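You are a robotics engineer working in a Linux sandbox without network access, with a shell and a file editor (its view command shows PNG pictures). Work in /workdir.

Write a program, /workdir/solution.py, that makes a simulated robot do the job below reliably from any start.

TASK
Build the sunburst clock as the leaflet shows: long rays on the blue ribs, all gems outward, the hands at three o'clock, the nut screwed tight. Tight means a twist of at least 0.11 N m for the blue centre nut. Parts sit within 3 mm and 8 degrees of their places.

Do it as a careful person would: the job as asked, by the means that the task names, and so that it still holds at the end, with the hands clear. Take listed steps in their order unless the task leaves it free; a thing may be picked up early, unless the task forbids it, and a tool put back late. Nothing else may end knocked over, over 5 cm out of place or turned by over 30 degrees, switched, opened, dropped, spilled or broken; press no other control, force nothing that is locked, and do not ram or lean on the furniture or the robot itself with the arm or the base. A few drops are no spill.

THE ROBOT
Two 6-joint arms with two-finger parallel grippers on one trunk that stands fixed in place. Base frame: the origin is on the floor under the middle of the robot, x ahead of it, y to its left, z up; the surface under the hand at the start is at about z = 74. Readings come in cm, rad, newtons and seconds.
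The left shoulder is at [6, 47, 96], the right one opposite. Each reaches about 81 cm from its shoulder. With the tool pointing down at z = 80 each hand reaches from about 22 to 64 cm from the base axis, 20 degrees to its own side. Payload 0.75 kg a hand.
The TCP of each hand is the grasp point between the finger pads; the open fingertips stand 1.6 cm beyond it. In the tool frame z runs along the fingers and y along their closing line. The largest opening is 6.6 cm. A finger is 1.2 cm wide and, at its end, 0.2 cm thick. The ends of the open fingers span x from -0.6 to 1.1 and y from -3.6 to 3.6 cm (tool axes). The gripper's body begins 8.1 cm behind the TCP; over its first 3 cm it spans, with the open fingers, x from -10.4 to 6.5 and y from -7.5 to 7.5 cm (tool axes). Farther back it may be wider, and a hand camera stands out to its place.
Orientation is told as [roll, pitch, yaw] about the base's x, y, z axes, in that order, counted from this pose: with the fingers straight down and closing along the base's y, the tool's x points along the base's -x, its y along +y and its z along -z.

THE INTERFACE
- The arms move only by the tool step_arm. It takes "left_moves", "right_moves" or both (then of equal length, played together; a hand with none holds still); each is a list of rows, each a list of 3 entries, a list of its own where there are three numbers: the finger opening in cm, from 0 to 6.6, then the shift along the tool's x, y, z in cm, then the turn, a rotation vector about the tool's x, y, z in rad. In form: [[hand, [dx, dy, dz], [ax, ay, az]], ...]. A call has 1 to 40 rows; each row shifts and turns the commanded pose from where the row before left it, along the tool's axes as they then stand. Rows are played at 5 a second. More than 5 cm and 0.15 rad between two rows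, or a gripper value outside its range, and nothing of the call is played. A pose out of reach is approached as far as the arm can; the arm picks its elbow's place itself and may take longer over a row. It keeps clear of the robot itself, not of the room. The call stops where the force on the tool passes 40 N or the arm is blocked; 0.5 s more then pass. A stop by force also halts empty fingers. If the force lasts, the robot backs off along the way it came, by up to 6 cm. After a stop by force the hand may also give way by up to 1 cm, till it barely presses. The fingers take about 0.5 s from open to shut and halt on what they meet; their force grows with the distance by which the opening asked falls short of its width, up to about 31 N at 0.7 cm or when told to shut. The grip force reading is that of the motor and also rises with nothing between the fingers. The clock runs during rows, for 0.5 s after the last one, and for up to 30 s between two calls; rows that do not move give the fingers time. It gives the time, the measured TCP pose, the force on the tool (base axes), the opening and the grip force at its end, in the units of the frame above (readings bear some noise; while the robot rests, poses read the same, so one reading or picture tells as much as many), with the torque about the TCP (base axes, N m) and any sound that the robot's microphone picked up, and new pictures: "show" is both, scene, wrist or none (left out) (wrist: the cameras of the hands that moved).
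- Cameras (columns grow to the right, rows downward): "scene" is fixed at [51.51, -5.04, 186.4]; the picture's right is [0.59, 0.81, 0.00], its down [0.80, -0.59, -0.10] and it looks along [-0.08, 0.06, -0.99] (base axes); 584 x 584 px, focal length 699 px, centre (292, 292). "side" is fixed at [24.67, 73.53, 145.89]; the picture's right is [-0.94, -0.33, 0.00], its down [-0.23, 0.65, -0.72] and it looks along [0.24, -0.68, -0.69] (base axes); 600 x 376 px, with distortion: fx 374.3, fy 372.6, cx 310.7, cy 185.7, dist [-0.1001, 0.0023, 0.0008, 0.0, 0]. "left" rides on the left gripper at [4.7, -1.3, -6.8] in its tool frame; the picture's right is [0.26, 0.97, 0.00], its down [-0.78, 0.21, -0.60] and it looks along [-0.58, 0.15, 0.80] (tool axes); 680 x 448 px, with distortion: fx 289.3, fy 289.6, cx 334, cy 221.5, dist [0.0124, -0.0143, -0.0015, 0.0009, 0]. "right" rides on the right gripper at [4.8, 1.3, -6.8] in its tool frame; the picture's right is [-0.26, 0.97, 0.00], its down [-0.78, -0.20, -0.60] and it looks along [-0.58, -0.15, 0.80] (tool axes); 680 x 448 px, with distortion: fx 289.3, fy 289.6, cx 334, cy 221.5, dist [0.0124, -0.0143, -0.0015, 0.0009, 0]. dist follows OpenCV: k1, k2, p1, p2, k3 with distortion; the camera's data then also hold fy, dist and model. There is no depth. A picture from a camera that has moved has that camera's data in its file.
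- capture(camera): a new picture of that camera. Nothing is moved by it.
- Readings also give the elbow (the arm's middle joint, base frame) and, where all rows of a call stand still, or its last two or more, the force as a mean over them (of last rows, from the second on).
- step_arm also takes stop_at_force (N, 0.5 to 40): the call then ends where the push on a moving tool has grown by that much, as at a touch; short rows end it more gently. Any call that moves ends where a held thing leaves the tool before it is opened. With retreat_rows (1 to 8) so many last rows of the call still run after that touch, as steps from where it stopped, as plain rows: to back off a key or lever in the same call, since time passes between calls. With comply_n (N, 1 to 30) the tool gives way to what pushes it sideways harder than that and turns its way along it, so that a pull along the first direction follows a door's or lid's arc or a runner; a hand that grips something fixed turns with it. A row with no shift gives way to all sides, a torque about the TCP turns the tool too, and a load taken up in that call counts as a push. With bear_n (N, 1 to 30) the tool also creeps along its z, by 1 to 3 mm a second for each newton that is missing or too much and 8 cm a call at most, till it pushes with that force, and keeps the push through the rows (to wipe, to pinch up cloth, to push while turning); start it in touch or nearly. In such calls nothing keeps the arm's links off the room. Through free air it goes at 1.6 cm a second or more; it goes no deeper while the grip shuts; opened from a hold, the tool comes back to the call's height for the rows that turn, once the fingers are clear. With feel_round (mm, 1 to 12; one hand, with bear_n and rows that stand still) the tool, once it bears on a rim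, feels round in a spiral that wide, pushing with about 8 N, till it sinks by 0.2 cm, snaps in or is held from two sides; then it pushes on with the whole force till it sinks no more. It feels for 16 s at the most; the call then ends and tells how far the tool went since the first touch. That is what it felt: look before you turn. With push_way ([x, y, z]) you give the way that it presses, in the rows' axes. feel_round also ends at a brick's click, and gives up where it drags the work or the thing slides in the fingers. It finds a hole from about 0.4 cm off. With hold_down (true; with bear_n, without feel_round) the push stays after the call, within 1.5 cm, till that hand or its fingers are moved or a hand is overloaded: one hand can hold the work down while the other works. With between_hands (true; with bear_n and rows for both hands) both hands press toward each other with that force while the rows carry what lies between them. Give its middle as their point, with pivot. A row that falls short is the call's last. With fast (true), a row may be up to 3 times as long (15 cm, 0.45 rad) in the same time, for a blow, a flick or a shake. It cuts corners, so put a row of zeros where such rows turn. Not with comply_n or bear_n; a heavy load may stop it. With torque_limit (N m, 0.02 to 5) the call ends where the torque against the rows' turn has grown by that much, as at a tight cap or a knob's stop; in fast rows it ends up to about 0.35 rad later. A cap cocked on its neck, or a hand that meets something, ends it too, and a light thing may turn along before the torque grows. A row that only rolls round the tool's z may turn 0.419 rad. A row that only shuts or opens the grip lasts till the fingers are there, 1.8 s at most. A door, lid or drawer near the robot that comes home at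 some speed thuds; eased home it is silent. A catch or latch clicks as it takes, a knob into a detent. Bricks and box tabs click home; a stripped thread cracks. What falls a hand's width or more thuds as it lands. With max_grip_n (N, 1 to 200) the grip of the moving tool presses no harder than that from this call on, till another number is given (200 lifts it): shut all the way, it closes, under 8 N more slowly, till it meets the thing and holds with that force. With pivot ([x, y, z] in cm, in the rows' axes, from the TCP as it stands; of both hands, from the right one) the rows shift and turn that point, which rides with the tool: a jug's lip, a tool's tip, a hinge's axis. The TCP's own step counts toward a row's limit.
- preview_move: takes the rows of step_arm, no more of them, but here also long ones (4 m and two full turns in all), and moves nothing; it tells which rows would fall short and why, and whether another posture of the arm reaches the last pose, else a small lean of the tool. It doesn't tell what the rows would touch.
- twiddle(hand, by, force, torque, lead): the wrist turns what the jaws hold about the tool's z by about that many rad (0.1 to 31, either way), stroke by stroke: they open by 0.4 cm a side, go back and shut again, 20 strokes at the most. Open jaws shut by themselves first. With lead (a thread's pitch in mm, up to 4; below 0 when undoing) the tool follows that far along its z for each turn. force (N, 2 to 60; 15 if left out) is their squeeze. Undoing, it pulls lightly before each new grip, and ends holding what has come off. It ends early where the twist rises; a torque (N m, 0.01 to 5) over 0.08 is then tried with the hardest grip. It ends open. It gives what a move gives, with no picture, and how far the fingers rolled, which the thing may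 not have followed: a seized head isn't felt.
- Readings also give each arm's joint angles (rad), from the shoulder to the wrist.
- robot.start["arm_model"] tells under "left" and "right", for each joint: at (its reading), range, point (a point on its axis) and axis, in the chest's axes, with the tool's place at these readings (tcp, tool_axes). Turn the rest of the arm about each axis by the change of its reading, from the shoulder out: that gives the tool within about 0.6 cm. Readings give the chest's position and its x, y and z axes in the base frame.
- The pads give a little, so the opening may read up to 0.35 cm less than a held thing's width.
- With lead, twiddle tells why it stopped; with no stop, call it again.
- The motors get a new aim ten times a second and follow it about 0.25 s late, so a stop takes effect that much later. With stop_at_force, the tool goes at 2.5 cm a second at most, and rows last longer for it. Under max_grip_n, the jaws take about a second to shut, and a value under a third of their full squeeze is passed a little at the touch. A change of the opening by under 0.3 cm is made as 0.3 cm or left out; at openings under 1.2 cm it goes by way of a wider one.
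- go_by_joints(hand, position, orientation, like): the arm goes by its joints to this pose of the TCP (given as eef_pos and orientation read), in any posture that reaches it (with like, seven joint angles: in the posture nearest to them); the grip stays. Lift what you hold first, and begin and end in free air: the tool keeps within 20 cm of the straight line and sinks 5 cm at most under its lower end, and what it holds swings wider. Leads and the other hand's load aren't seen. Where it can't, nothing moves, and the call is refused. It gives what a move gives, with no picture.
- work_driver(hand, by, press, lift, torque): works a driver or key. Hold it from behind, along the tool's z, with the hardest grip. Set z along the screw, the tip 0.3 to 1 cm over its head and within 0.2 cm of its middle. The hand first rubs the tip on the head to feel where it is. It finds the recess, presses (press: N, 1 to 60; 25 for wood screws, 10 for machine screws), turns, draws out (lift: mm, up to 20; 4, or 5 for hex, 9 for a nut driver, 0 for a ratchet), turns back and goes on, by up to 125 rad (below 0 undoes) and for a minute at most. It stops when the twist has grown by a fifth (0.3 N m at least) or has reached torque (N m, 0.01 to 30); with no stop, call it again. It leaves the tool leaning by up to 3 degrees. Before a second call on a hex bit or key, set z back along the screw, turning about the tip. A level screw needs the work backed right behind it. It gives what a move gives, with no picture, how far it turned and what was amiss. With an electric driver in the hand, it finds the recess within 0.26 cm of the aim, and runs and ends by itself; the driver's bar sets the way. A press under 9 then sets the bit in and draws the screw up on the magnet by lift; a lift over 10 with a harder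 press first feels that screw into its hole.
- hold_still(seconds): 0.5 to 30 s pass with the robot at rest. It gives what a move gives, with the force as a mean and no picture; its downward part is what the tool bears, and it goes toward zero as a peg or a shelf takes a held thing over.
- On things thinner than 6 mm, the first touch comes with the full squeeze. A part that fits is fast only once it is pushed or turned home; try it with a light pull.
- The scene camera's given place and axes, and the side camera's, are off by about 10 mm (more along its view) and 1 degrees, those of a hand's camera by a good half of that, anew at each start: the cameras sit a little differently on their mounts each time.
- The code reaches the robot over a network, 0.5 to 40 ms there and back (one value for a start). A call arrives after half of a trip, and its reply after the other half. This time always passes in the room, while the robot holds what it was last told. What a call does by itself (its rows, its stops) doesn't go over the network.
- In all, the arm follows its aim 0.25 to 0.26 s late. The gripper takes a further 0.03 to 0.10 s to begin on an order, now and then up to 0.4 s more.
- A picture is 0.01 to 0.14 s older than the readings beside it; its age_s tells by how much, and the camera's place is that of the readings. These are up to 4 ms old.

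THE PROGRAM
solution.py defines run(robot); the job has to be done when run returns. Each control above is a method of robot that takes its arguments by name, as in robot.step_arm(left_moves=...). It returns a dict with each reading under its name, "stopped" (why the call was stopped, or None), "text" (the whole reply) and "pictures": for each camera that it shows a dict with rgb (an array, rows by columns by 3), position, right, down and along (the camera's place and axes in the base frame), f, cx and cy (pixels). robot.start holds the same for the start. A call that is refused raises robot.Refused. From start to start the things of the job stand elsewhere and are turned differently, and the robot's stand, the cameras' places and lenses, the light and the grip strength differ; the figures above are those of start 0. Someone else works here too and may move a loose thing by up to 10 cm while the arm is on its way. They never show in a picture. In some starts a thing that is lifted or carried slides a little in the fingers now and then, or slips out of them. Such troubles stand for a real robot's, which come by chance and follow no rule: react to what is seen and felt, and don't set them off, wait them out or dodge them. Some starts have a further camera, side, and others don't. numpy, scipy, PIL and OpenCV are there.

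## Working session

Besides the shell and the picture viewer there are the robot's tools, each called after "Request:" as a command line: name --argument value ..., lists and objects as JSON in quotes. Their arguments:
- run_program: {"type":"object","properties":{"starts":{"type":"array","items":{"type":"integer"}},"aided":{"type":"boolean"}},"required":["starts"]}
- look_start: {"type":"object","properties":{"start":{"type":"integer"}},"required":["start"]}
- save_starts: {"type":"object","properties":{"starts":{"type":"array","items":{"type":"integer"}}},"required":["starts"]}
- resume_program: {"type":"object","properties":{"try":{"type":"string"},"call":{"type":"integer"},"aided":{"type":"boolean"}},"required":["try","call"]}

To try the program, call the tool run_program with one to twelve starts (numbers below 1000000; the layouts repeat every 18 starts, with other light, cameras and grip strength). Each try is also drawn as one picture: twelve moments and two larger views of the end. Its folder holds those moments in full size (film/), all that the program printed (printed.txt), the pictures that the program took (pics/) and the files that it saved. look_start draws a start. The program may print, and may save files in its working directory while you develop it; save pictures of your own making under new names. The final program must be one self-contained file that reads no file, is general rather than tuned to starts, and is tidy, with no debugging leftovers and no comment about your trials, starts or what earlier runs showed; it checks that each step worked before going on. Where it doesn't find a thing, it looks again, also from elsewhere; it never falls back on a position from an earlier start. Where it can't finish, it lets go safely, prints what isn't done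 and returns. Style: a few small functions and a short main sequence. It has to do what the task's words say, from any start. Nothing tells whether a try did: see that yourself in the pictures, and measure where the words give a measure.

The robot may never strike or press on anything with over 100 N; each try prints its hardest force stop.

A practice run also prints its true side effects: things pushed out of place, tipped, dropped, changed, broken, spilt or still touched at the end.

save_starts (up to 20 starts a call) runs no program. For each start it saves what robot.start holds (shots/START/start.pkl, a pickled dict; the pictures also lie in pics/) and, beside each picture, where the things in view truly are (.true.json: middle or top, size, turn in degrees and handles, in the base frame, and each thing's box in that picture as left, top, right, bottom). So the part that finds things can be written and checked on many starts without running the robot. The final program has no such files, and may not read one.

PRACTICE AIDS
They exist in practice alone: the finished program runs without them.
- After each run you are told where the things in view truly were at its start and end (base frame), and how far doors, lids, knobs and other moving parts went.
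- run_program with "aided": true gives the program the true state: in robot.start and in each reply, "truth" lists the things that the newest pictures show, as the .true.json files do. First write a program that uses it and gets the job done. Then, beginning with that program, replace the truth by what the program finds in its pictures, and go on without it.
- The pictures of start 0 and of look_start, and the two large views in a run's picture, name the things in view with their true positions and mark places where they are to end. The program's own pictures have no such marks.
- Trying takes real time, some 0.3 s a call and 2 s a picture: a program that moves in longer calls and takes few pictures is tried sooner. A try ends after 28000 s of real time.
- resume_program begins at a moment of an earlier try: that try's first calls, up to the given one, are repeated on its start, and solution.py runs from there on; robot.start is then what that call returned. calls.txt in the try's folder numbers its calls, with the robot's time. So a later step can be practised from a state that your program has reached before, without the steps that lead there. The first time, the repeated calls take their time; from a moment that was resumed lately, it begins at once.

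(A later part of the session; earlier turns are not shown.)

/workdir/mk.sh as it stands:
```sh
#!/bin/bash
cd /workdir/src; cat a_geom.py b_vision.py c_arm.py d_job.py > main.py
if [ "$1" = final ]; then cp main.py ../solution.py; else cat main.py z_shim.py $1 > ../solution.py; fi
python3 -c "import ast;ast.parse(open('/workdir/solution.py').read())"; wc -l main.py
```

```bash
cd /workdir; sed -n 200,663p src/d_job.py
```

```text
def rolled(kind, at):
    return at @ np.array([turn(x=roll) for roll in kind.rolls])


def hold_costs(arms, kind, tools, lift, terrain):
    """What it costs each arm to hold a kind of part at some tool poses, given in an array of any shape."""
    flat = tools.reshape(-1, 4, 4)
    clash = 15 * np.maximum(terrain.depth(flat, gripper_points(kind.width + 1.3)), 0)
    return np.array([arm.strain(flat, lift) + clash for arm in arms]).reshape(len(arms), *tools.shape[:-2])


def grip_costs(arms, kind, at, lift, terrain):
    """What it costs to hold a part at a pose: by arm, grip and roll."""
    poses, own = grips(kind)
    tools = rolled(kind, at) @ poses[:, None]
    lopsided = 15 * abs(tools[..., 2, 1])
    return hold_costs(arms, kind, tools, lift, terrain) + own[:, None] / 2 + lopsided + 5 * np.abs(kind.rolls)


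def pick_costs(arms, bench, part):
    return grip_costs(arms, part.kind, part.pose, HOVER, bench.terrain(part))


def seat_costs(arms, bench, kind, seat, part=None):
    places = bench.clock @ seat @ spins((-0.6, 0.6) if kind is NUT else [0])
    return np.max([grip_costs(arms, kind, at, kind.entry + HOVER, bench.terrain(part)) for at in places], 0)


def choose(arms, bench, parts, active):
    """The next of some like parts and its seat, paired so that few parts have to change hands."""
    kind = parts[0].kind.upright
    seats = bench.free_seats(kind)
    for part in parts:
        if part.kind is not kind or bench.on_clock(part):
            return part, min(seats, key=lambda seat: apart(bench.clock @ seat, part.pose))
    picks = np.array([pick_costs(arms, bench, part).min(-1) for part in parts])[:, None]
    puts = np.array([seat_costs(arms, bench, kind, seat).min(-1) for seat in seats])[None]
    costs = np.minimum((picks + puts).min(-1), picks.min(-1) + puts.min((-2, -1))[..., None] + RELAY_COST)
    swap = [100 * (arm is not active) for arm in arms]
    i, j = min(zip(*linear_sum_assignment(costs.min(-1))),
               key=lambda pair: costs[pair].min() + swap[costs[pair].argmin()])
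    return parts[i], seats[j]


@dataclass
class Route:
    arm: Arm
    tool: np.ndarray   # its pose at the part, in the part's frame
    grip: np.ndarray   # the same once the fingers have shut
    spot: np.ndarray   # where the part is put down on the way, or None
    cost: float


def route(arms, bench, part, seat):
    """The cheapest way to move a part to its seat, or to a spot from which it can go there."""
    kind, (poses, own), spot = part.kind, grips(part.kind), None
    pick, put = pick_costs(arms, bench, part), seat_costs(arms, bench, kind.upright, seat, part).min(-1)
    costs = pick.min(-1) + put if kind is kind.upright else np.inf
    if np.min(costs) > pick.min() + put.min() + RELAY_COST:
        (spots, extra), terrain = bench.free_spots(part), bench.terrain(part)
        there = np.stack([hold_costs(arms, kind, at @ poses, HOVER, terrain) for at in spots], 1) + own / 2
        first, second = pick.min(-1)[:, None] + there, (put[:, None] + there if kind is kind.upright else 0 * there)
        totals = first.min((0, 2)) + second.min((0, 2)) + extra
        if totals.min() + RELAY_COST / 2 < np.min(costs):
            costs, spot = first[:, totals.argmin()], spots[totals.argmin()]
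    side, grip = np.unravel_index(costs.argmin(), costs.shape)
    roll = turn(x=kind.rolls[pick[side, grip].argmin()])
    return Route(arms[side], roll @ poses[grip], poses[grip], spot, costs.min())


def stroke(arm, axis, grip):
    """The longest run of turns, clockwise about an upright axis, that an arm can make with a grip."""
    turns = spins(np.radians(np.arange(360, -360, -15)))
    runs = np.split(turns, np.flatnonzero(arm.strain(axis @ turns @ grip, 1) > 8))
    return max((run[1:20] for run in runs), key=len)


# ---------------------------------------------------------------- handling

SEATED = 0.3   # a part that stays less than this above its seat is home
THREAD = 0.5   # how far the nut goes down on its thread
SNUG, TIGHT = 0.17, 0.3   # N m as the wrist reads it, which is up to 0.05 more than the nut gets
ASKEW = 0.09   # a hand that is turned by more than this is worth straightening


def lower(arm, tool, entry):
    """Works a held part down to a tool pose, circling where it catches. Returns the way left."""
    lag = pose(np.mean([arm.glide(raised(tool, entry + above)) for above in (1.0, 0.4)], 0))
    height, aim, stalls = entry + 0.4, entry + 0.3, 0
    while height > SEATED * min(0.5 + stalls / 4, 1) and stalls < 4:
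        radius, goal = 0.15 + 0.07 * stalls, max(height - 0.8, -0.4)
        angles = random.uniform(0, 2 * np.pi) + np.linspace(0, 2 * np.pi, 7)
        circle = [pose(radius * np.cos(a), radius * np.sin(a), h) for a, h in zip(angles, np.linspace(aim, goal, 7))]
        arm.move(*(np.array([*circle, pose(0, 0, goal)]) @ tool @ lag))
        off = (arm.tool - tool)[:3, 3]
        before, height = height, max(off[2], norm(off[:2]))
        stalled = height > before - 0.2
        aim, stalls = (height + 0.1, stalls + 1) if stalled else (goal, 0)
    return height


def feel_down(arm, tool):
    """Goes down in small steps toward a tool pose. Tells whether the fingers have room to get there."""
    for height in (1.7, 1.3):
        arm.glide(raised(tool, height))
    for _ in range(16):
        arm.move(raised(arm.aimed, -0.1))
        if (arm.tool - tool)[2, 3] < 0.3 or arm.push > 12:
            break
    return (arm.tool - tool)[2, 3] < 0.5 or arm.push < 8


def draw_out(arm, ray, side):
    """Pinches as much of a ray as the fingers can get at, draws it to one side and lets go."""
    shift = pose(*1.4 * side * ray.pose[:2, 1])
    arm.grip(0)
    arm.move(shift @ arm.aimed, step=0.3)
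    arm.grip(ray.kind.width + 1.0)
    arm.move(raised(arm.aimed, 4), step=2.5)
    ray.pose = shift @ ray.pose


def screw(arm, axis, turns):
    """Makes a stroke with the gripped nut, step by step and pushing lightly. Tells whether it came tight."""
    push, grip = pose(*(arm.aimed - arm.tool)[:3, 3]), inv(axis @ turns[0]) @ arm.tool
    snug_steps = 0
    for tool in raised(push, -0.3) @ axis @ turns[1:] @ grip:
        arm.move(tool)
        snug_steps += arm.torque > SNUG
        if arm.torque > TIGHT or snug_steps == 3:
            return True
    return False


class Job:
    def __init__(self, robot):
        self.robot, self.arms = robot, [Arm(robot, "left"), Arm(robot, "right")]
        self.bench, self.scene_shift = Bench(pose(46, 0, 74 - TABLE)), np.eye(4)
        self.active = None    # the arm that is over the table
        self.held = None      # the part in its hand, posed in the tool frame
        self.pending = None   # a part that was put down on the way, and its seat
        self.tight = False

    def scene(self):
        self.use(None)
        picture = self.robot.capture(camera="scene")["pictures"]["scene"]
        return View(picture, self.scene_shift @ camera_place(picture))

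    def start(self):
        """Finds the clock body and calibrates both arms and the scene camera on it."""
        for arm in self.arms:
            arm.move(raised(arm.aimed, 5), arm.home)
        view = self.scene()
        guess = search(view, CLOCK, self.bench.clock[:3, 3], (25, 35), turns=np.radians(np.arange(-45, 45, 3)))[0][1]
        seen = fit([view], CLOCK, guess, (0.5, 0.5, 2, 0.005, 0.005, 0.05), 4)
        if seen.support < 0.5:
            raise Stuck("the clock body is not to be seen")
        self.bench.clock, shots = guess, {arm: [] for arm in self.arms}
        for arm in self.arms:
            for tool in clock_views(arm, guess):
                self.travel(arm, tool, margin=3)
                shots[arm].append((arm.joints, arm.picture()))
        self.bench.clock = calibrate(self.arms, guess, shots)
        self.scene_shift = self.bench.clock @ inv(seen.pose)
        view.place = self.scene_shift @ view.place
        self.bench.find_parts([view])

    def survey(self, closely=False):
        """Finds the loose parts anew with the scene camera, and if asked with the hands' cameras too."""
        views = [self.scene()]
        for y in (-42, -26, -10, 6, 22, 38) * closely:
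            views.append(self.look_from(self.arms[y < 0], self.bench.clock @ pose(-8, y + 2, 17) @ turn(y=-0.45) @ DOWN))
        self.bench.find_parts(views)
        self.pending = None

    def inspect(self, parts):
        """Measures built parts from three sides. Returns their fits."""
        arm = self.active or self.arms[0]
        views = [self.look_from(arm, tool) for tool in clock_views(arm, self.bench.clock)[::3]]
        return list(self.bench.measure_built(parts, views))

    def recheck(self, parts):
        """Counts built parts as loose again unless they prove to be home. Tells whether all do."""
        bench = self.bench
        faulty = [(part, found.pose) for part, found in zip(parts, self.inspect(parts))
                  if found.support < 0.35 or (abs(twist(inv(bench.clock @ part.pose) @ found.pose)) > PLAY).any()]
        for part, at in faulty:
            bench.reject(part, at)
            self.pending = None
        return not faulty

    def use(self, arm):
        """Only one arm is over the table at a time."""
        if self.active not in (None, arm):
            self.travel(self.active, self.active.home)
        self.active = arm

    def travel(self, arm, tool, margin=2.0, drop=0.0, opening=None):
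        """Goes up, across and down to a tool pose, no higher than it takes to clear everything."""
        self.use(arm)
        points = np.vstack([gripper_points(max(arm.opening, opening or 0)), *([corners(self.held.shapes)] if self.held else [])])
        level = max(arm.aimed[2, 3], tool[2, 3] + drop)
        ends = np.array([raised(m, level - m[2, 3]) for m in (arm.aimed, tool)])
        path = arm.forward(arm.line(*arm.inverse(ends), 0.7))
        up, over = raised(ends, max(self.bench.terrain(margin=1.5).depth(path, points).max() + margin, 0))
        stops = [up] * 2 * (apart(up, arm.aimed) > 0.3).item() + [over] * 2 * (apart(over, tool) > 0.3).item()
        arm.move(*stops, tool, opening=opening, wait=2)
        if apart(arm.tool, arm.aimed) > 1.5:
            arm.rebase()

    def look_from(self, arm, tool):
        """The view from a tool pose, or from the nearest one at which the arm stands steady."""
        self.travel(arm, arm.forward(arm.inverse(tool, STEADY)), margin=2.5, opening=OPEN)
        return arm.look()

    def look_aslant(self, part):
        """The view of a part from the handier of its two sides, and the number of that side."""
        tools = levelled(part.pose, part.pose[2, 3]) @ FLIPS @ turn(z=np.pi / 2) @ turn(y=-0.25) @ DOWN @ pose(4.5, 0, -14)
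        costs = np.array([arm.strain(tools, 0) for arm in self.arms])
        i, side = np.unravel_index(costs.argmin(), costs.shape)
        return self.look_from(self.arms[i], tools[side]), side

    def find(self, part, seat):
        """Looks at a part from above till it is well in the picture, and from the side in case of doubt."""
        bench = self.bench
        for _ in range(3):
            way, supposed = route(self.arms, bench, part, seat), replace(part)
            above = part.pose @ way.tool
            above[:3, 3] = part.pose[:3, 3] - above[:3, :3] @ (-2.3, -3 * np.sign(way.arm.mount[1, 3]), 9.5)
            views = [bench.blank(self.look_from(way.arm, above))]
            if not bench.locate(part, views, anew=True):
                views = [bench.blank(self.look_aslant(part)[0])]
                bench.confirm(part, views, anew=True)
            if part.kind.upright is not supposed.kind.upright:
                bench.doubt(supposed)
            elif apart(part.pose, supposed.pose) < 1.8:
                break
        if part.kind in RAYS and gem_showing(views[0], part.kind, part.pose) < GEM_SEEN:
            self.find_top(part, views[0])
        elif part.pose[2, 2] < 0.99 or part.kind is FALLEN[NUT]:
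            views.append(self.look_aslant(part)[0])
            bench.confirm(part, views, anew=part.kind.upright is NUT)
        return views

    def find_top(self, part, first_view):
        """Looks at a fallen ray from one side to learn which way its top faces: a gem shows at one end only."""
        ray, part.kind = part.kind, FALLEN[part.kind]
        view, side = self.look_aslant(part)
        self.bench.confirm(part, [first_view, view])
        plain, gem = sorted(gem_showing(view, ray, at) for at in part.pose @ FLIPS[side] @ turn(x=np.pi / 2) @ FLIPS)
        part.pose = part.pose @ FLIPS[side if gem - plain / 2 > GEM_SEEN else 1 - side]

    def pick(self, part, seat):
        """Looks at a part twice and grips it. Returns its route, or None if it is not to be carried now."""
        bench, wanted = self.bench, part.kind.upright
        views = self.find(part, seat)
        if part.kind.upright is not wanted or (
                bench.accept(part, slack=2.5) and (part.kind is NUT or self.recheck([part]))):
            return None
        way = route(self.arms, bench, part, seat)
        if way.cost > IMPOSSIBLE:
            raise bench.doubt(part)
        arm = way.arm
        self.travel(arm, raised(part.pose @ way.tool, HOVER), drop=2.5, opening=part.kind.width + 1.4)
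        bench.confirm(part, [*views, arm.look()])
        if (side := bench.freer_side(part)) and not feel_down(arm, part.pose @ way.grip):
            draw_out(arm, part, side)
            self.pending = part, seat
            return None
        arm.take(part.pose @ way.tool)
        bench.loose.remove(part)
        self.held = Part(part.kind, inv(way.grip))
        self.held.pose[[0, 2], 3] = (inv(arm.tool) @ part.pose)[[0, 2], 3]
        self.check_grip()
        if (shift := bench.way_from_under(part)).any():
            arm.move(raised(arm.aimed, 0.4), pose(*shift[:2], 0.4) @ arm.aimed, step=1.0)
        return way

    def check_grip(self):
        if abs(self.active.width - self.held.kind.width) > 0.4:
            raise Mishap(f"the {self.held.kind.name} is not in the hand")

    def look_at_held(self):
        """Measures the held part, which may have slid, and the clock. Returns the part's pose in the hand."""
        self.check_grip()
        view, pad = self.active.look(), self.active.tool @ PAD
        shapes = placed(self.held.shapes, inv(PAD))
        still = fit([view], shapes, pad, (0.25, 0.06, 0.15, 0.015, 0.05, 0.03), 8)
        slid = fit([view], shapes, pad, (0.8, 0.06, 0.5, 0.015, 0.2, 0.03), 40)
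        found = slid if slid.score > 1.15 * still.score + 10 else still
        if max(still.support, slid.support) < 0.3 or apart(found.pose, pad) > 0.8:
            raise Mishap(f"the {self.held.kind.name} has slid too far in the hand")
        self.bench.follow_clock(view.hide(shapes, found.pose))
        return inv(self.active.tool) @ found.pose @ inv(PAD) @ self.held.pose

    def seat(self, seat):
        """Lowers the held part onto its seat. Returns the height left, or None if it will not go on."""
        arm, kind, in_hand = self.active, self.held.kind, self.held.pose

        def tool():
            tools = rolled(kind, self.bench.clock @ seat) @ inv(in_hand)
            return tools[(arm.strain(tools, HOVER) + 20 * np.abs(kind.rolls)).argmin()]

        for _ in range(3):
            self.travel(arm, raised(tool(), kind.entry + HOVER), margin=1.2, drop=2.0)
            in_hand = self.look_at_held()
            if norm(arm.wrist(tool())) > REACH:
                break
            height = lower(arm, tool(), kind.entry)
            if height < max(kind.entry - 0.6, SEATED):
                return height
        return None

    def put_down(self, spot=None):
        """Lays the held part on a spot of the mat, or else on the handiest free one."""
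        arm, kind, grip = self.active, self.held.kind, inv(self.held.pose)
        if spot is None:
            spots, costs = self.bench.free_spots(self.held)
            costs += hold_costs([arm], kind, spots @ grip, HOVER, self.bench.terrain())[0]
            spot = spots[(costs + 0.05 * apart(spots, arm.tool)).argmin()]
        self.travel(arm, raised(spot @ grip, HOVER), drop=2.5)
        for height in (0.7, -0.1):
            arm.glide(raised(spot @ grip, height))
        part = self.let_go()
        part.kind, part.pose = kind.upright, levelled(spot, self.bench.clock[2, 3] + MAT - kind.upright.bottom)
        return part

    def let_go(self):
        """Opens the hand and draws it back. Returns the part, which now counts as loose."""
        arm, part = self.active, replace(self.held, pose=self.active.tool @ self.held.pose)
        self.held = None
        self.bench.loose.append(part)
        arm.grip(part.kind.width + 1.0)
        back = pose(*-1.5 * arm.tool[:2, 2] * (part.kind is not part.kind.upright)) @ arm.aimed
        arm.move(back, raised(back, 5), step=2.5, wait=2)
        return part

    def fit_next(self, kind):
        """Brings one part of a kind to its seat, or a step nearer to it."""
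        parts = [part for part in self.bench.loose if part.kind.upright is kind]
        if not parts:
            raise Mishap(f"no {kind.name} is to be seen")
        resumed = self.pending and self.pending[0] in parts
        part, seat = self.pending if resumed else choose(self.arms, self.bench, parts, self.active)
        self.pending = None
        way = self.pick(part, seat)
        if way is None:
            return
        direct = way.spot is None and not (kind is DIAL and self.bench.on_clock(part))   # the rays get a look first
        turns = stroke(way.arm, self.bench.clock @ seat, way.grip) if kind is NUT and direct else [np.eye(4)]
        height = self.seat(seat @ turns[0]) if direct else None
        if height is None:
            self.pending = self.put_down(way.spot), seat
            return
        home = self.bench.clock @ seat
        if kind is NUT:
            with suppress(Mishap):
                screw(way.arm, home, turns)
        part = self.let_go()
        found = fit([way.arm.look()], kind.shapes, home, (0.3, 0.3, 0.15, 0.03, 0.08, 0.08), 10)
        part.pose = found.pose
        if height > SEATED or found.support < 0.4 or not self.bench.accept(part, slack=1.5):
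            self.pending = part, seat

    @property
    def nut(self):
        return raised(self.bench.clock @ NUT.seats[0], -THREAD / 2)

    def turn_nut(self, arm, grip, turns):
        """Looks at the nut, grips it for a stroke and lets go. Tells whether it came tight."""
        self.travel(arm, raised(self.nut @ turns[0] @ grip, HOVER + THREAD), margin=0.5, opening=NUT.width + 1.2)
        view = arm.look()
        self.bench.follow_clock(view)
        found = fit([view], NUT.shapes, self.nut, (0.15, 0.15, 0.4, 0.02, 0.02, 0.3), 10)
        if found.support < 0.3:
            self.bench.built.pop()
            raise Mishap("the nut has come off the post")
        arm.take(self.nut @ turns[0] @ grip)
        tight = screw(arm, self.nut, turns)
        arm.grip(NUT.width + 1.2)
        if tight and found.pose[2, 3] > self.nut[2, 3]:
            raise Mishap("the nut jams high on its thread")
        return tight

    def drag(self):
        """The angle by which the nut has taken the hands along, clockwise."""
        hands = [part for part in self.bench.built if part.kind in HANDS]
        return max(-twist(inv(self.bench.clock @ part.pose) @ found.pose)[5]
                   for part, found in zip(hands, self.inspect(hands)))

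    def tighten(self):
        """Screws the nut down till two strokes running find it tight. That takes the hands along in their
        play; easing the nut by a few degrees brings them back, and leaves it about twice as tight as asked."""
        arms = sorted(self.arms, key=lambda arm: arm is not self.active)
        arm, grip = max(product(arms, grips(NUT)[0][:7]), key=lambda choice: len(stroke(choice[0], self.nut, choice[1])))
        turns = stroke(arm, self.nut, grip)
        if any(all(self.turn_nut(arm, grip, turns) for _ in range(2)) for _ in range(200 // len(turns))):
            drag = self.drag()
            for eased in turns[0] @ spins((0.1, 0.2, 0.3, 0.4)):
                if drag > ASKEW:
                    self.turn_nut(arm, grip, np.array([turns[1], eased]))
                    drag = self.drag()
            self.tight = drag < 1.5 * ASKEW

    def free_hand(self):
        """Gets the active hand empty and clear, whatever it was doing."""
        arm = self.active
        if self.held and abs(arm.width - self.held.kind.width) < 0.4:
            self.put_down()
        elif arm:
            self.held = None
            arm.grip(min(arm.width + 1, OPEN))
            arm.move(raised(arm.tool, 4), step=2.5)

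    def next_step(self, doubtful):
        """The rays are rechecked when in doubt, and before and after the dial goes on. It comes off again for them."""
        bench, due = self.bench, self.bench.missing()[0]
        if bench.rays and not bench.dial_astray() and (due in (DIAL, HOUR) or (doubtful and due in RAYS)):
            if not self.recheck(bench.rays) and due is HOUR:
                bench.reject(bench.built[-1], bench.clock @ DIAL.seats[0])
                raise Mishap("a ray is missing under the dial")
        self.fit_next(DIAL if bench.dial_astray() else bench.missing()[0])

    def steps_left(self):
        return [f"fit the {kind.name}" for kind in self.bench.missing()] + ["tighten the nut"] * (not self.tight)

    def build(self):
        """Does one step after another, looking round anew after each mishap."""
        fewest, vain_rounds, upset = len(self.steps_left()), 0, False
        while self.steps_left():
            try:
                if upset:
                    self.free_hand()
                    self.survey(closely=vain_rounds % 4 == 3)
                upset = False
                if self.bench.missing():
                    self.next_step(doubtful=vain_rounds % 4 == 3)
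                else:
                    self.tighten()
            except Mishap:
                upset = True
            left = len(self.steps_left())
            vain_rounds, fewest = (vain_rounds + 1) * (left >= fewest), min(left, fewest)
            if vain_rounds > 16:
                raise Stuck("a step fails again and again")
        if not self.recheck(self.bench.rays):
            raise Stuck("a ray has come off under the finished hands")

    def withdraw(self):
        """Lets go of whatever is held and takes the hands clear."""
        for _ in range(3):
            with suppress(Mishap, self.robot.Refused):
                self.free_hand()
                return self.use(None)


def run(robot):
    job = Job(robot)
    try:
        job.start()
        job.build()
    except (Stuck, Mishap, robot.Refused) as reason:
        print(f"Stopped because {reason}. Not done:", ", ".join(job.steps_left()))
    job.withdraw()
```

```bash
cd /workdir; ./mk.sh; cp -r src src_031; ls runs | tail -8
```

```text
1242 main.py
029_start44
029_start62
030_start58
030_start59
030_start65
030_start70
030_start80
030_start85
```

Request:
run_program --starts '[31,23,20,24,27,28]' --aided true

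```text
start 31: the program ran to its end; ended at 1660 s after 812 calls; force stops 0; side effects: none; picture: runs/031_start31/film.png
truly, at the start (base frame, cm): long ray middle [55.8, 35.1, 75.8], turned -51.0 degrees; short ray middle [26.8, -40.4, 74.8], turned 180.0 degrees; short ray middle [34.7, -35.6, 75.8], turned 123.0 degrees; long ray middle [53.8, 23.5, 75.8], turned -91.0 degrees; short ray middle [28.4, -28.8, 75.8], turned -177.0 degrees; short ray middle [34.6, -26.5, 75.8], turned -92.0 degrees; long ray middle [53.8, 18.5, 75.8], turned -90.0 degrees; short ray middle [33.9, 31.4, 75.8], turned -25.0 degrees; short ray middle [34.5, 23.5, 75.8], turned -91.0 degrees; long ray middle [57.9, 10.4, 75.8], turned 13.0 degrees; short ray middle [34.5, 18.5, 75.8], turned -92.0 degrees; short ray middle [40.1, 8.9, 75.8], turned -28.0 degrees; clock dial middle [50.7, -29.7, 75.7], turned 104.0 degrees; hour hand middle [48.6, -48.3, 75.4], turned -61.0 degrees; minute hand middle [44.2, -43.5, 75.4], turned -90.0 degrees; blue centre nut middle [42.4, 20.8, 76.1], turned 44.0 degrees
truly, at the end (base frame, cm): long ray middle [43.7, -15.5, 77.9], turned -179.0 degrees; short ray middle [39.8, -13.3, 77.9], turned 151.0 degrees; short ray middle [36.9, -10.5, 77.9], turned 121.0 degrees; long ray middle [52.7, -6.3, 77.9], turned -89.0 degrees; short ray middle [50.5, -10.2, 77.9], turned -118.0 degrees; short ray middle [47.6, -13.2, 77.9], turned -149.0 degrees; long ray middle [43.3, 2.7, 77.9], turned 2.0 degrees; short ray middle [39.5, 0.3, 77.9], turned 31.0 degrees; short ray middle [36.7, -2.7, 77.9], turned 61.0 degrees; long ray middle [34.5, -6.7, 77.9], turned 92.0 degrees; short ray middle [47.3, 0.4, 77.9], turned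 -29.0 degrees; short ray middle [50.3, -2.4, 77.9], turned -59.0 degrees; clock dial middle [43.6, -6.5, 79.0], turned -89.0 degrees; hour hand middle [43.5, -7.7, 80.2], turned 178.0 degrees; minute hand middle [45.7, -6.6, 81.1], turned -94.0 degrees; blue centre nut middle [43.6, -6.4, 82.6], turned -129.0 degrees
cpu 110 sim 1660.2 calls 813

start 23: the program ran to its end; ended at 1564 s after 802 calls; force stops 0; side effects: none; picture: runs/031_start23/film.png
truly, at the start (base frame, cm): long ray middle [56.9, 42.9, 75.6], turned -152.0 degrees; short ray middle [40.7, -39.3, 75.8], turned -121.0 degrees; short ray middle [40.4, -32.7, 75.8], turned 102.0 degrees; long ray middle [58.8, 28.5, 75.8], turned -91.0 degrees; short ray middle [39.6, -26.5, 75.8], turned -89.0 degrees; short ray middle [39.1, -19.1, 75.8], turned -178.0 degrees; long ray middle [58.8, 23.5, 75.8], turned -90.0 degrees; short ray middle [39.6, 37.8, 75.8], turned -48.0 degrees; short ray middle [39.5, 28.5, 75.8], turned -91.0 degrees; long ray middle [58.8, 18.6, 75.8], turned -89.0 degrees; short ray middle [32.7, 22.4, 75.8], turned 133.0 degrees; short ray middle [41.5, 12.3, 75.8], turned -104.0 degrees; clock dial middle [53.9, -24.9, 75.7], turned 152.0 degrees; hour hand middle [61.6, -42.9, 75.4], turned -72.0 degrees; minute hand middle [49.2, -38.5, 75.4], turned -90.0 degrees; blue centre nut middle [48.4, 23.2, 76.1], turned -134.0 degrees
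truly, at the end (base frame, cm): long ray middle [48.4, 7.7, 77.9], turned 1.0 degrees; short ray middle [55.3, 2.6, 77.9], turned -59.0 degrees; short ray middle [41.9, -5.5, 77.9], turned 122.0 degrees; long ray middle [39.5, -1.6, 77.9], turned 91.0 degrees; short ray middle [44.8, -8.3, 77.9], turned 151.0 degrees; short ray middle [52.6, -8.1, 77.9], turned -149.0 degrees; long ray middle [48.8, -10.5, 77.9], turned -178.0 degrees; short ray middle [44.5, 5.3, 77.9], turned 31.0 degrees; short ray middle [55.4, -5.2, 77.9], turned -118.0 degrees; long ray middle [57.7, -1.2, 77.9], turned -89.0 degrees; short ray middle [41.7, 2.4, 77.9], turned 61.0 degrees; short ray middle [52.4, 5.4, 77.9], turned -29.0 degrees; clock dial middle [48.6, -1.4, 79.0], turned -89.0 degrees; hour hand middle [48.5, -2.7, 80.2], turned 177.0 degrees; minute hand middle [50.7, -1.6, 81.1], turned -93.0 degrees; blue centre nut middle [48.6, -1.4, 82.6], turned 127.0 degrees
cpu 106 sim 1564.2 calls 803

start 20: the program ran to its end; ended at 1671 s after 846 calls; force stops 0; side effects: none; picture: runs/031_start20/film.png
truly, at the start (base frame, cm): long ray middle [59.1, 33.9, 75.8], turned 139.0 degrees; short ray middle [40.0, -43.8, 75.8], turned -126.0 degrees; short ray middle [31.7, -41.4, 75.5], turned 37.0 degrees; long ray middle [58.8, 23.5, 75.8], turned -91.0 degrees; short ray middle [41.6, -37.1, 75.8], turned -127.0 degrees; short ray middle [42.3, -24.3, 75.8], turned -130.0 degrees; long ray middle [58.8, 18.5, 75.8], turned -90.0 degrees; short ray middle [39.7, 32.7, 75.8], turned -84.0 degrees; short ray middle [39.5, 23.5, 75.8], turned -91.0 degrees; long ray middle [54.9, 11.5, 75.8], turned -43.0 degrees; short ray middle [36.3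, 17.9, 75.8], turned -179.0 degrees; short ray middle [35.8, 8.4, 75.8], turned -54.0 degrees; clock dial middle [56.7, -26.3, 75.7], turned -1.0 degrees; hour hand middle [60.8, -46.5, 75.4], turned -119.0 degrees; minute hand middle [49.2, -43.5, 75.4], turned -90.0 degrees; blue centre nut middle [47.4, 13.5, 76.1], turned 162.0 degrees
truly, at the end (base frame, cm): long ray middle [40.2, -5.7, 77.9], turned 90.0 degrees; short ray middle [53.2, -12.5, 77.9], turned -150.0 degrees; short ray middle [56.1, -1.8, 77.9], turned -60.0 degrees; long ray middle [58.4, -5.7, 77.9], turned -90.0 degrees; short ray middle [42.5, -9.6, 77.9], turned 120.0 degrees; short ray middle [45.3, -12.5, 77.9], turned 150.0 degrees; long ray middle [49.2, -14.8, 77.9], turned 180.0 degrees; short ray middle [45.3, 1.1, 77.9], turned 30.0 degrees; short ray middle [53.2, 1.1, 77.9], turned -30.0 degrees; long ray middle [49.3, 3.4, 77.9], turned 0.0 degrees; short ray middle [42.5, -1.8, 77.9], turned 60.0 degrees; short ray middle [56.0, -9.6, 77.9], turned -120.0 degrees; clock dial middle [49.3, -5.7, 79.0], turned -90.0 degrees; hour hand middle [49.1, -6.9, 80.2], turned 175.0 degrees; minute hand middle [51.4, -5.9, 81.1], turned -95.0 degrees; blue centre nut middle [49.3, -5.7, 82.6], turned 40.0 degrees
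cpu 104 sim 1671.4 calls 847

start 24: the program ran to its end; ended at 1510 s after 736 calls; force stops 0; side effects: none; picture: runs/031_start24/film.png
truly, at the start (base frame, cm): long ray middle [50.9, 30.2, 75.8], turned -47.0 degrees; short ray middle [32.6, -47.4, 75.8], turned -168.0 degrees; short ray middle [29.8, -37.9, 75.8], turned 5.0 degrees; long ray middle [52.6, 20.8, 75.8], turned 74.0 degrees; short ray middle [36.8, -35.9, 75.8], turned 76.0 degrees; short ray middle [31.1, -28.4, 75.8], turned -97.0 degrees; long ray middle [53.8, 13.5, 75.8], turned -90.0 degrees; short ray middle [33.2, 29.6, 75.8], turned 78.0 degrees; short ray middle [29.5, 21.9, 75.8], turned 135.0 degrees; long ray middle [53.8, 8.5, 75.8], turned -89.0 degrees; short ray middle [29.2, 14.2, 75.8], turned -96.0 degrees; short ray middle [30.2, 7.9, 75.8], turned -92.0 degrees; clock dial middle [51.0, -37.0, 75.7], turned -84.0 degrees; hour hand middle [45.7, -53.7, 75.4], turned 3.0 degrees; minute hand middle [44.2, -48.5, 75.4], turned -90.0 degrees; blue centre nut middle [45.9, 13.4, 76.1], turned 2.0 degrees
truly, at the end (base frame, cm): long ray middle [43.4, -2.4, 77.9], turned 1.0 degrees; short ray middle [47.6, -18.1, 77.9], turned -149.0 degrees; short ray middle [36.9, -15.5, 77.9], turned 121.0 degrees; long ray middle [34.5, -11.6, 77.9], turned 91.0 degrees; short ray middle [50.4, -15.2, 77.9], turned -118.0 degrees; short ray middle [39.8, -18.3, 77.9], turned 151.0 degrees; long ray middle [43.7, -20.5, 77.9], turned -179.0 degrees; short ray middle [47.4, -4.6, 77.9], turned -29.0 degrees; short ray middle [39.5, -4.7, 77.9], turned 31.0 degrees; long ray middle [52.7, -11.2, 77.9], turned -89.0 degrees; short ray middle [36.7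, -7.7, 77.9], turned 61.0 degrees; short ray middle [50.3, -7.4, 77.9], turned -59.0 degrees; clock dial middle [43.6, -11.4, 79.0], turned -88.0 degrees; hour hand middle [43.5, -12.7, 80.2], turned 176.0 degrees; minute hand middle [45.7, -11.6, 81.1], turned -94.0 degrees; blue centre nut middle [43.6, -11.5, 82.6], turned -13.0 degrees
cpu 97 sim 1510.5 calls 737

start 27: the program ran to its end; ended at 1401 s after 678 calls; force stops 0; side effects: none; picture: runs/031_start27/film.png
truly, at the start (base frame, cm): long ray middle [53.6, 34.8, 75.8], turned 59.0 degrees; short ray middle [33.7, -42.8, 75.8], turned 167.0 degrees; short ray middle [39.5, -36.5, 75.8], turned -88.0 degrees; long ray middle [58.8, 23.5, 75.8], turned -91.0 degrees; short ray middle [39.5, -31.5, 75.8], turned -89.0 degrees; short ray middle [40.9, -23.8, 75.8], turned 150.0 degrees; long ray middle [58.8, 18.5, 75.8], turned -90.0 degrees; short ray middle [40.1, 34.8, 75.8], turned -137.0 degrees; short ray middle [43.3, 28.5, 75.8], turned 102.0 degrees; long ray middle [51.3, 10.8, 75.8], turned -40.0 degrees; short ray middle [39.5, 18.5, 75.8], turned -92.0 degrees; short ray middle [42.1, 8.9, 75.8], turned -180.0 degrees; clock dial middle [53.4, -31.3, 75.7], turned 30.0 degrees; hour hand middle [59.3, -47.0, 75.4], turned -80.0 degrees; minute hand middle [49.2, -43.5, 75.4], turned -90.0 degrees; blue centre nut middle [48.5, 20.5, 76.1], turned -90.0 degrees
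truly, at the end (base frame, cm): long ray middle [39.5, -6.3, 77.9], turned 90.0 degrees; short ray middle [44.5, -13.2, 77.9], turned 149.0 degrees; short ray middle [52.4, -13.3, 77.9], turned -151.0 degrees; long ray middle [48.4, -15.6, 77.9], turned 179.0 degrees; short ray middle [55.2, -10.5, 77.9], turned -121.0 degrees; short ray middle [41.7, -10.3, 77.9], turned 119.0 degrees; long ray middle [57.6, -6.7, 77.9], turned -91.0 degrees; short ray middle [44.8, 0.4, 77.9], turned 29.0 degrees; short ray middle [41.8, -2.4, 77.9], turned 59.0 degrees; long ray middle [48.7, 2.6, 77.9], turned -1.0 degrees; short ray middle [55.4, -2.7, 77.9], turned -61.0 degrees; short ray middle [52.6, 0.2, 77.9], turned -31.0 degrees; clock dial middle [48.6, -6.5, 79.0], turned -91.0 degrees; hour hand middle [48.4, -7.7, 80.2], turned 174.0 degrees; minute hand middle [50.7, -6.7, 81.1], turned -96.0 degrees; blue centre nut middle [48.6, -6.5, 82.6], turned -136.0 degrees
cpu 84 sim 1400.6 calls 679

start 28: the program ran to its end; ended at 1621 s after 825 calls; force stops 0; side effects: none; picture: runs/031_start28/film.png
truly, at the start (base frame, cm): long ray middle [47.6, 34.4, 75.8], turned -131.0 degrees; short ray middle [35.1, -42.2, 75.8], turned 86.0 degrees; short ray middle [29.0, -36.9, 75.8], turned 113.0 degrees; long ray middle [53.8, 23.5, 75.8], turned -91.0 degrees; short ray middle [29.8, -31.3, 75.8], turned -116.0 degrees; short ray middle [30.3, -23.1, 75.8], turned -91.0 degrees; long ray middle [53.8, 18.5, 75.8], turned -90.0 degrees; short ray middle [34.6, 36.9, 75.8], turned 110.0 degrees; short ray middle [28.3, 28.9, 75.8], turned 174.0 degrees; long ray middle [44.6, 10.8, 75.8], turned 7.0 degrees; short ray middle [30.8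, 20.2, 75.8], turned 101.0 degrees; short ray middle [35.2, 10.7, 75.8], turned 70.0 degrees; clock dial middle [46.9, -32.1, 75.7], turned 3.0 degrees; hour hand middle [50.9, -49.3, 75.4], turned -118.0 degrees; minute hand middle [44.2, -43.5, 75.4], turned -90.0 degrees; blue centre nut middle [43.0, 21.9, 76.1], turned -35.0 degrees
truly, at the end (base frame, cm): long ray middle [43.8, -15.4, 77.9], turned -178.0 degrees; short ray middle [39.9, -13.2, 77.9], turned 152.0 degrees; short ray middle [47.7, -13.1, 77.9], turned -148.0 degrees; long ray middle [43.4, 2.7, 77.9], turned 2.0 degrees; short ray middle [36.9, -10.4, 77.9], turned 121.0 degrees; short ray middle [50.5, -10.1, 77.9], turned -119.0 degrees; long ray middle [52.7, -6.1, 77.9], turned -89.0 degrees; short ray middle [36.7, -2.6, 77.9], turned 61.0 degrees; short ray middle [50.3, -2.3, 77.9], turned -59.0 degrees; long ray middle [34.5, -6.5, 77.9], turned 91.0 degrees; short ray middle [39.5, 0.4, 77.9], turned 31.0 degrees; short ray middle [47.4, 0.5, 77.9], turned -28.0 degrees; clock dial middle [43.6, -6.3, 79.0], turned -89.0 degrees; hour hand middle [43.6, -7.6, 80.2], turned 177.0 degrees; minute hand middle [45.8, -6.5, 81.1], turned -93.0 degrees; blue centre nut middle [43.6, -6.4, 82.6], turned -81.0 degrees
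cpu 97 sim 1621.1 calls 826
```

```bash
cd /workdir; for r in runs/031_*; do echo "== $r"; grep -E "MISHAP|REJECT|DRAG|TIGHT|!!|NOT LOC|UNDER|FEEL|SLID" $r/trace.txt | cut -c1-170; done; cat /tmp/n1.py
```

```text
== runs/031_start20
[244 524s] REJECT short ray [ 6.58  4.22  0.58 -4.18  1.45 29.68]
[664 1288s] DRAG 6.5
[678 1320s] DRAG 6.6
[692 1353s] DRAG 6.0
[698 1366s] !! step_arm stopped in row 19 (right hand): the held thing left the tool; the commanded pose is now the measured one ['stopped in row 19 (right hand): the hel
[698 1366s] MISHAP stopped in row 19 (right hand): the held thing left the tool; the commanded pose is now the measured one
[704 1383s] MISHAP the nut has come off the post
[755 1466s] !! step_arm stopped in row 3 (right hand): the held thing left the tool; the commanded pose is now the measured one ['stopped in row 3 (right hand): the held 
[755 1466s] MISHAP stopped in row 3 (right hand): the held thing left the tool; the commanded pose is now the measured one
[785 1518s] DRAG 7.7
[798 1549s] DRAG 7.5
[811 1579s] DRAG 6.3
[824 1610s] DRAG 5.6
[837 1640s] DRAG 4.9
[837 1640s] TIGHT True
== runs/031_start23
[106 235s] REJECT long ray [ -0.    -9.2    0.68   2.61   4.86 -89.85]
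[175 389s]    NOT LOCATED short ray [  40.5   -32.7    75.54    0.06   -0.04 -167.34] tilt 0
[175 389s] MISHAP the short ray cannot be taken from where it seemed to be
[754 1440s] DRAG 8.2
[767 1472s] DRAG 6.8
[780 1502s] DRAG 5.4
[793 1533s] DRAG 4.4
[793 1533s] TIGHT True
== runs/031_start24
[130 315s]    NOT LOCATED long ray [35.36  2.2  75.55  0.05  0.16 30.94] tilt 0
[130 315s] MISHAP the long ray cannot be taken from where it seemed to be
[713 1448s] DRAG 6.0
[727 1479s] DRAG 4.9
[727 1479s] TIGHT True
== runs/031_start27
[655 1335s] DRAG 5.5
[669 1367s] DRAG 4.4
[669 1367s] TIGHT True
== runs/031_start28
[59 130s] UNDER [ 0.12  2.   -0.  ]
[662 1279s] DRAG 6.6
[676 1310s] DRAG 5.3
[684 1322s] !! step_arm None ['right hand out of reach, approached as far as the arm can: row 4 (row 4: joint 6 at its end (1 is at the shoulder); short by 1.0 cm and 0.0
[684 1322s] MISHAP a pose is out of reach
[705 1361s] !! step_arm None ["right hand out of reach, approached as far as the arm can: row 1 (row 1: the arm can't take that pose from this posture; short by 0.0 cm an
[705 1361s] MISHAP a pose is out of reach
[717 1387s] !! step_arm stopped in row 3 (right hand): the held thing left the tool; the commanded pose is now the measured one ['stopped in row 3 (right hand): the held 
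[717 1387s] MISHAP stopped in row 3 (right hand): the held thing left the tool; the commanded pose is now the measured one
[751 1449s] !! step_arm None ["right hand out of reach, approached as far as the arm can: row 1 (row 1: the arm can't take that pose from this posture; short by 0.0 cm an
[751 1449s] MISHAP a pose is out of reach
[777 1501s] DRAG 7.6
[790 1531s] DRAG 6.5
[803 1560s] DRAG 5.2
[816 1590s] DRAG 3.7
[816 1590s] TIGHT True
== runs/031_start31
[164 411s]    NOT LOCATED long ray [30.08  6.12 75.47  0.25 -0.1  91.13] tilt 0
[164 411s] MISHAP the long ray cannot be taken from where it seemed to be
[407 929s] FEEL False [-0.2   0.05  0.83] 13.7
[411 935s] SLID -1
[433 960s] FEEL True [-0.39 -0.09  0.58] 2.8
[761 1533s] DRAG 8.6
[775 1564s] DRAG 7.6
[789 1596s] DRAG 6.7
[803 1628s] DRAG 5.1
[803 1628s] TIGHT True
import sys,re; sys.path.insert(0,'/workdir/dev')
import base, numpy as np
for run in sys.argv[1:]:
    L=base.load('/workdir/runs/'+run); T=open(f'/workdir/runs/{run}/trace.txt').read().split('\n')
    ev={}
    for t in T:
        m=re.match(r'\[(\d+) .*turn j6 (\S+)/(\S+) torque (\S+)',t)
        if m: ev[int(m[1])]=f'j6 {np.degrees(float(m[2])):.0f}/{np.degrees(float(m[3])):.0f} T {m[4]}'
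        m=re.match(r'\[(\d+) .*(DRAG.*|screw \w+|grip \S+ \S+)',t)
        if m: ev[int(m[1])]=ev.get(int(m[1]),'')+' '+m[2]
    first=min(n for n in ev if 'screw True' in ev[n]); print(run)
    for l in L[first-22:]:
        tr=l['reply'].get('truth') or []
        if isinstance(tr,dict): tr=tr.get('things',[])
        d={t['name']:t for t in tr}
        s=' '.join(f"{k.split()[-2]} {d[k]['yaw']:.0f}" for k in ('blue centre nut','minute hand','hour hand') if k in d)
        if l['n'] in ev or s: print('  ',l['n'],ev.get(l['n'],''),'|',s)
```

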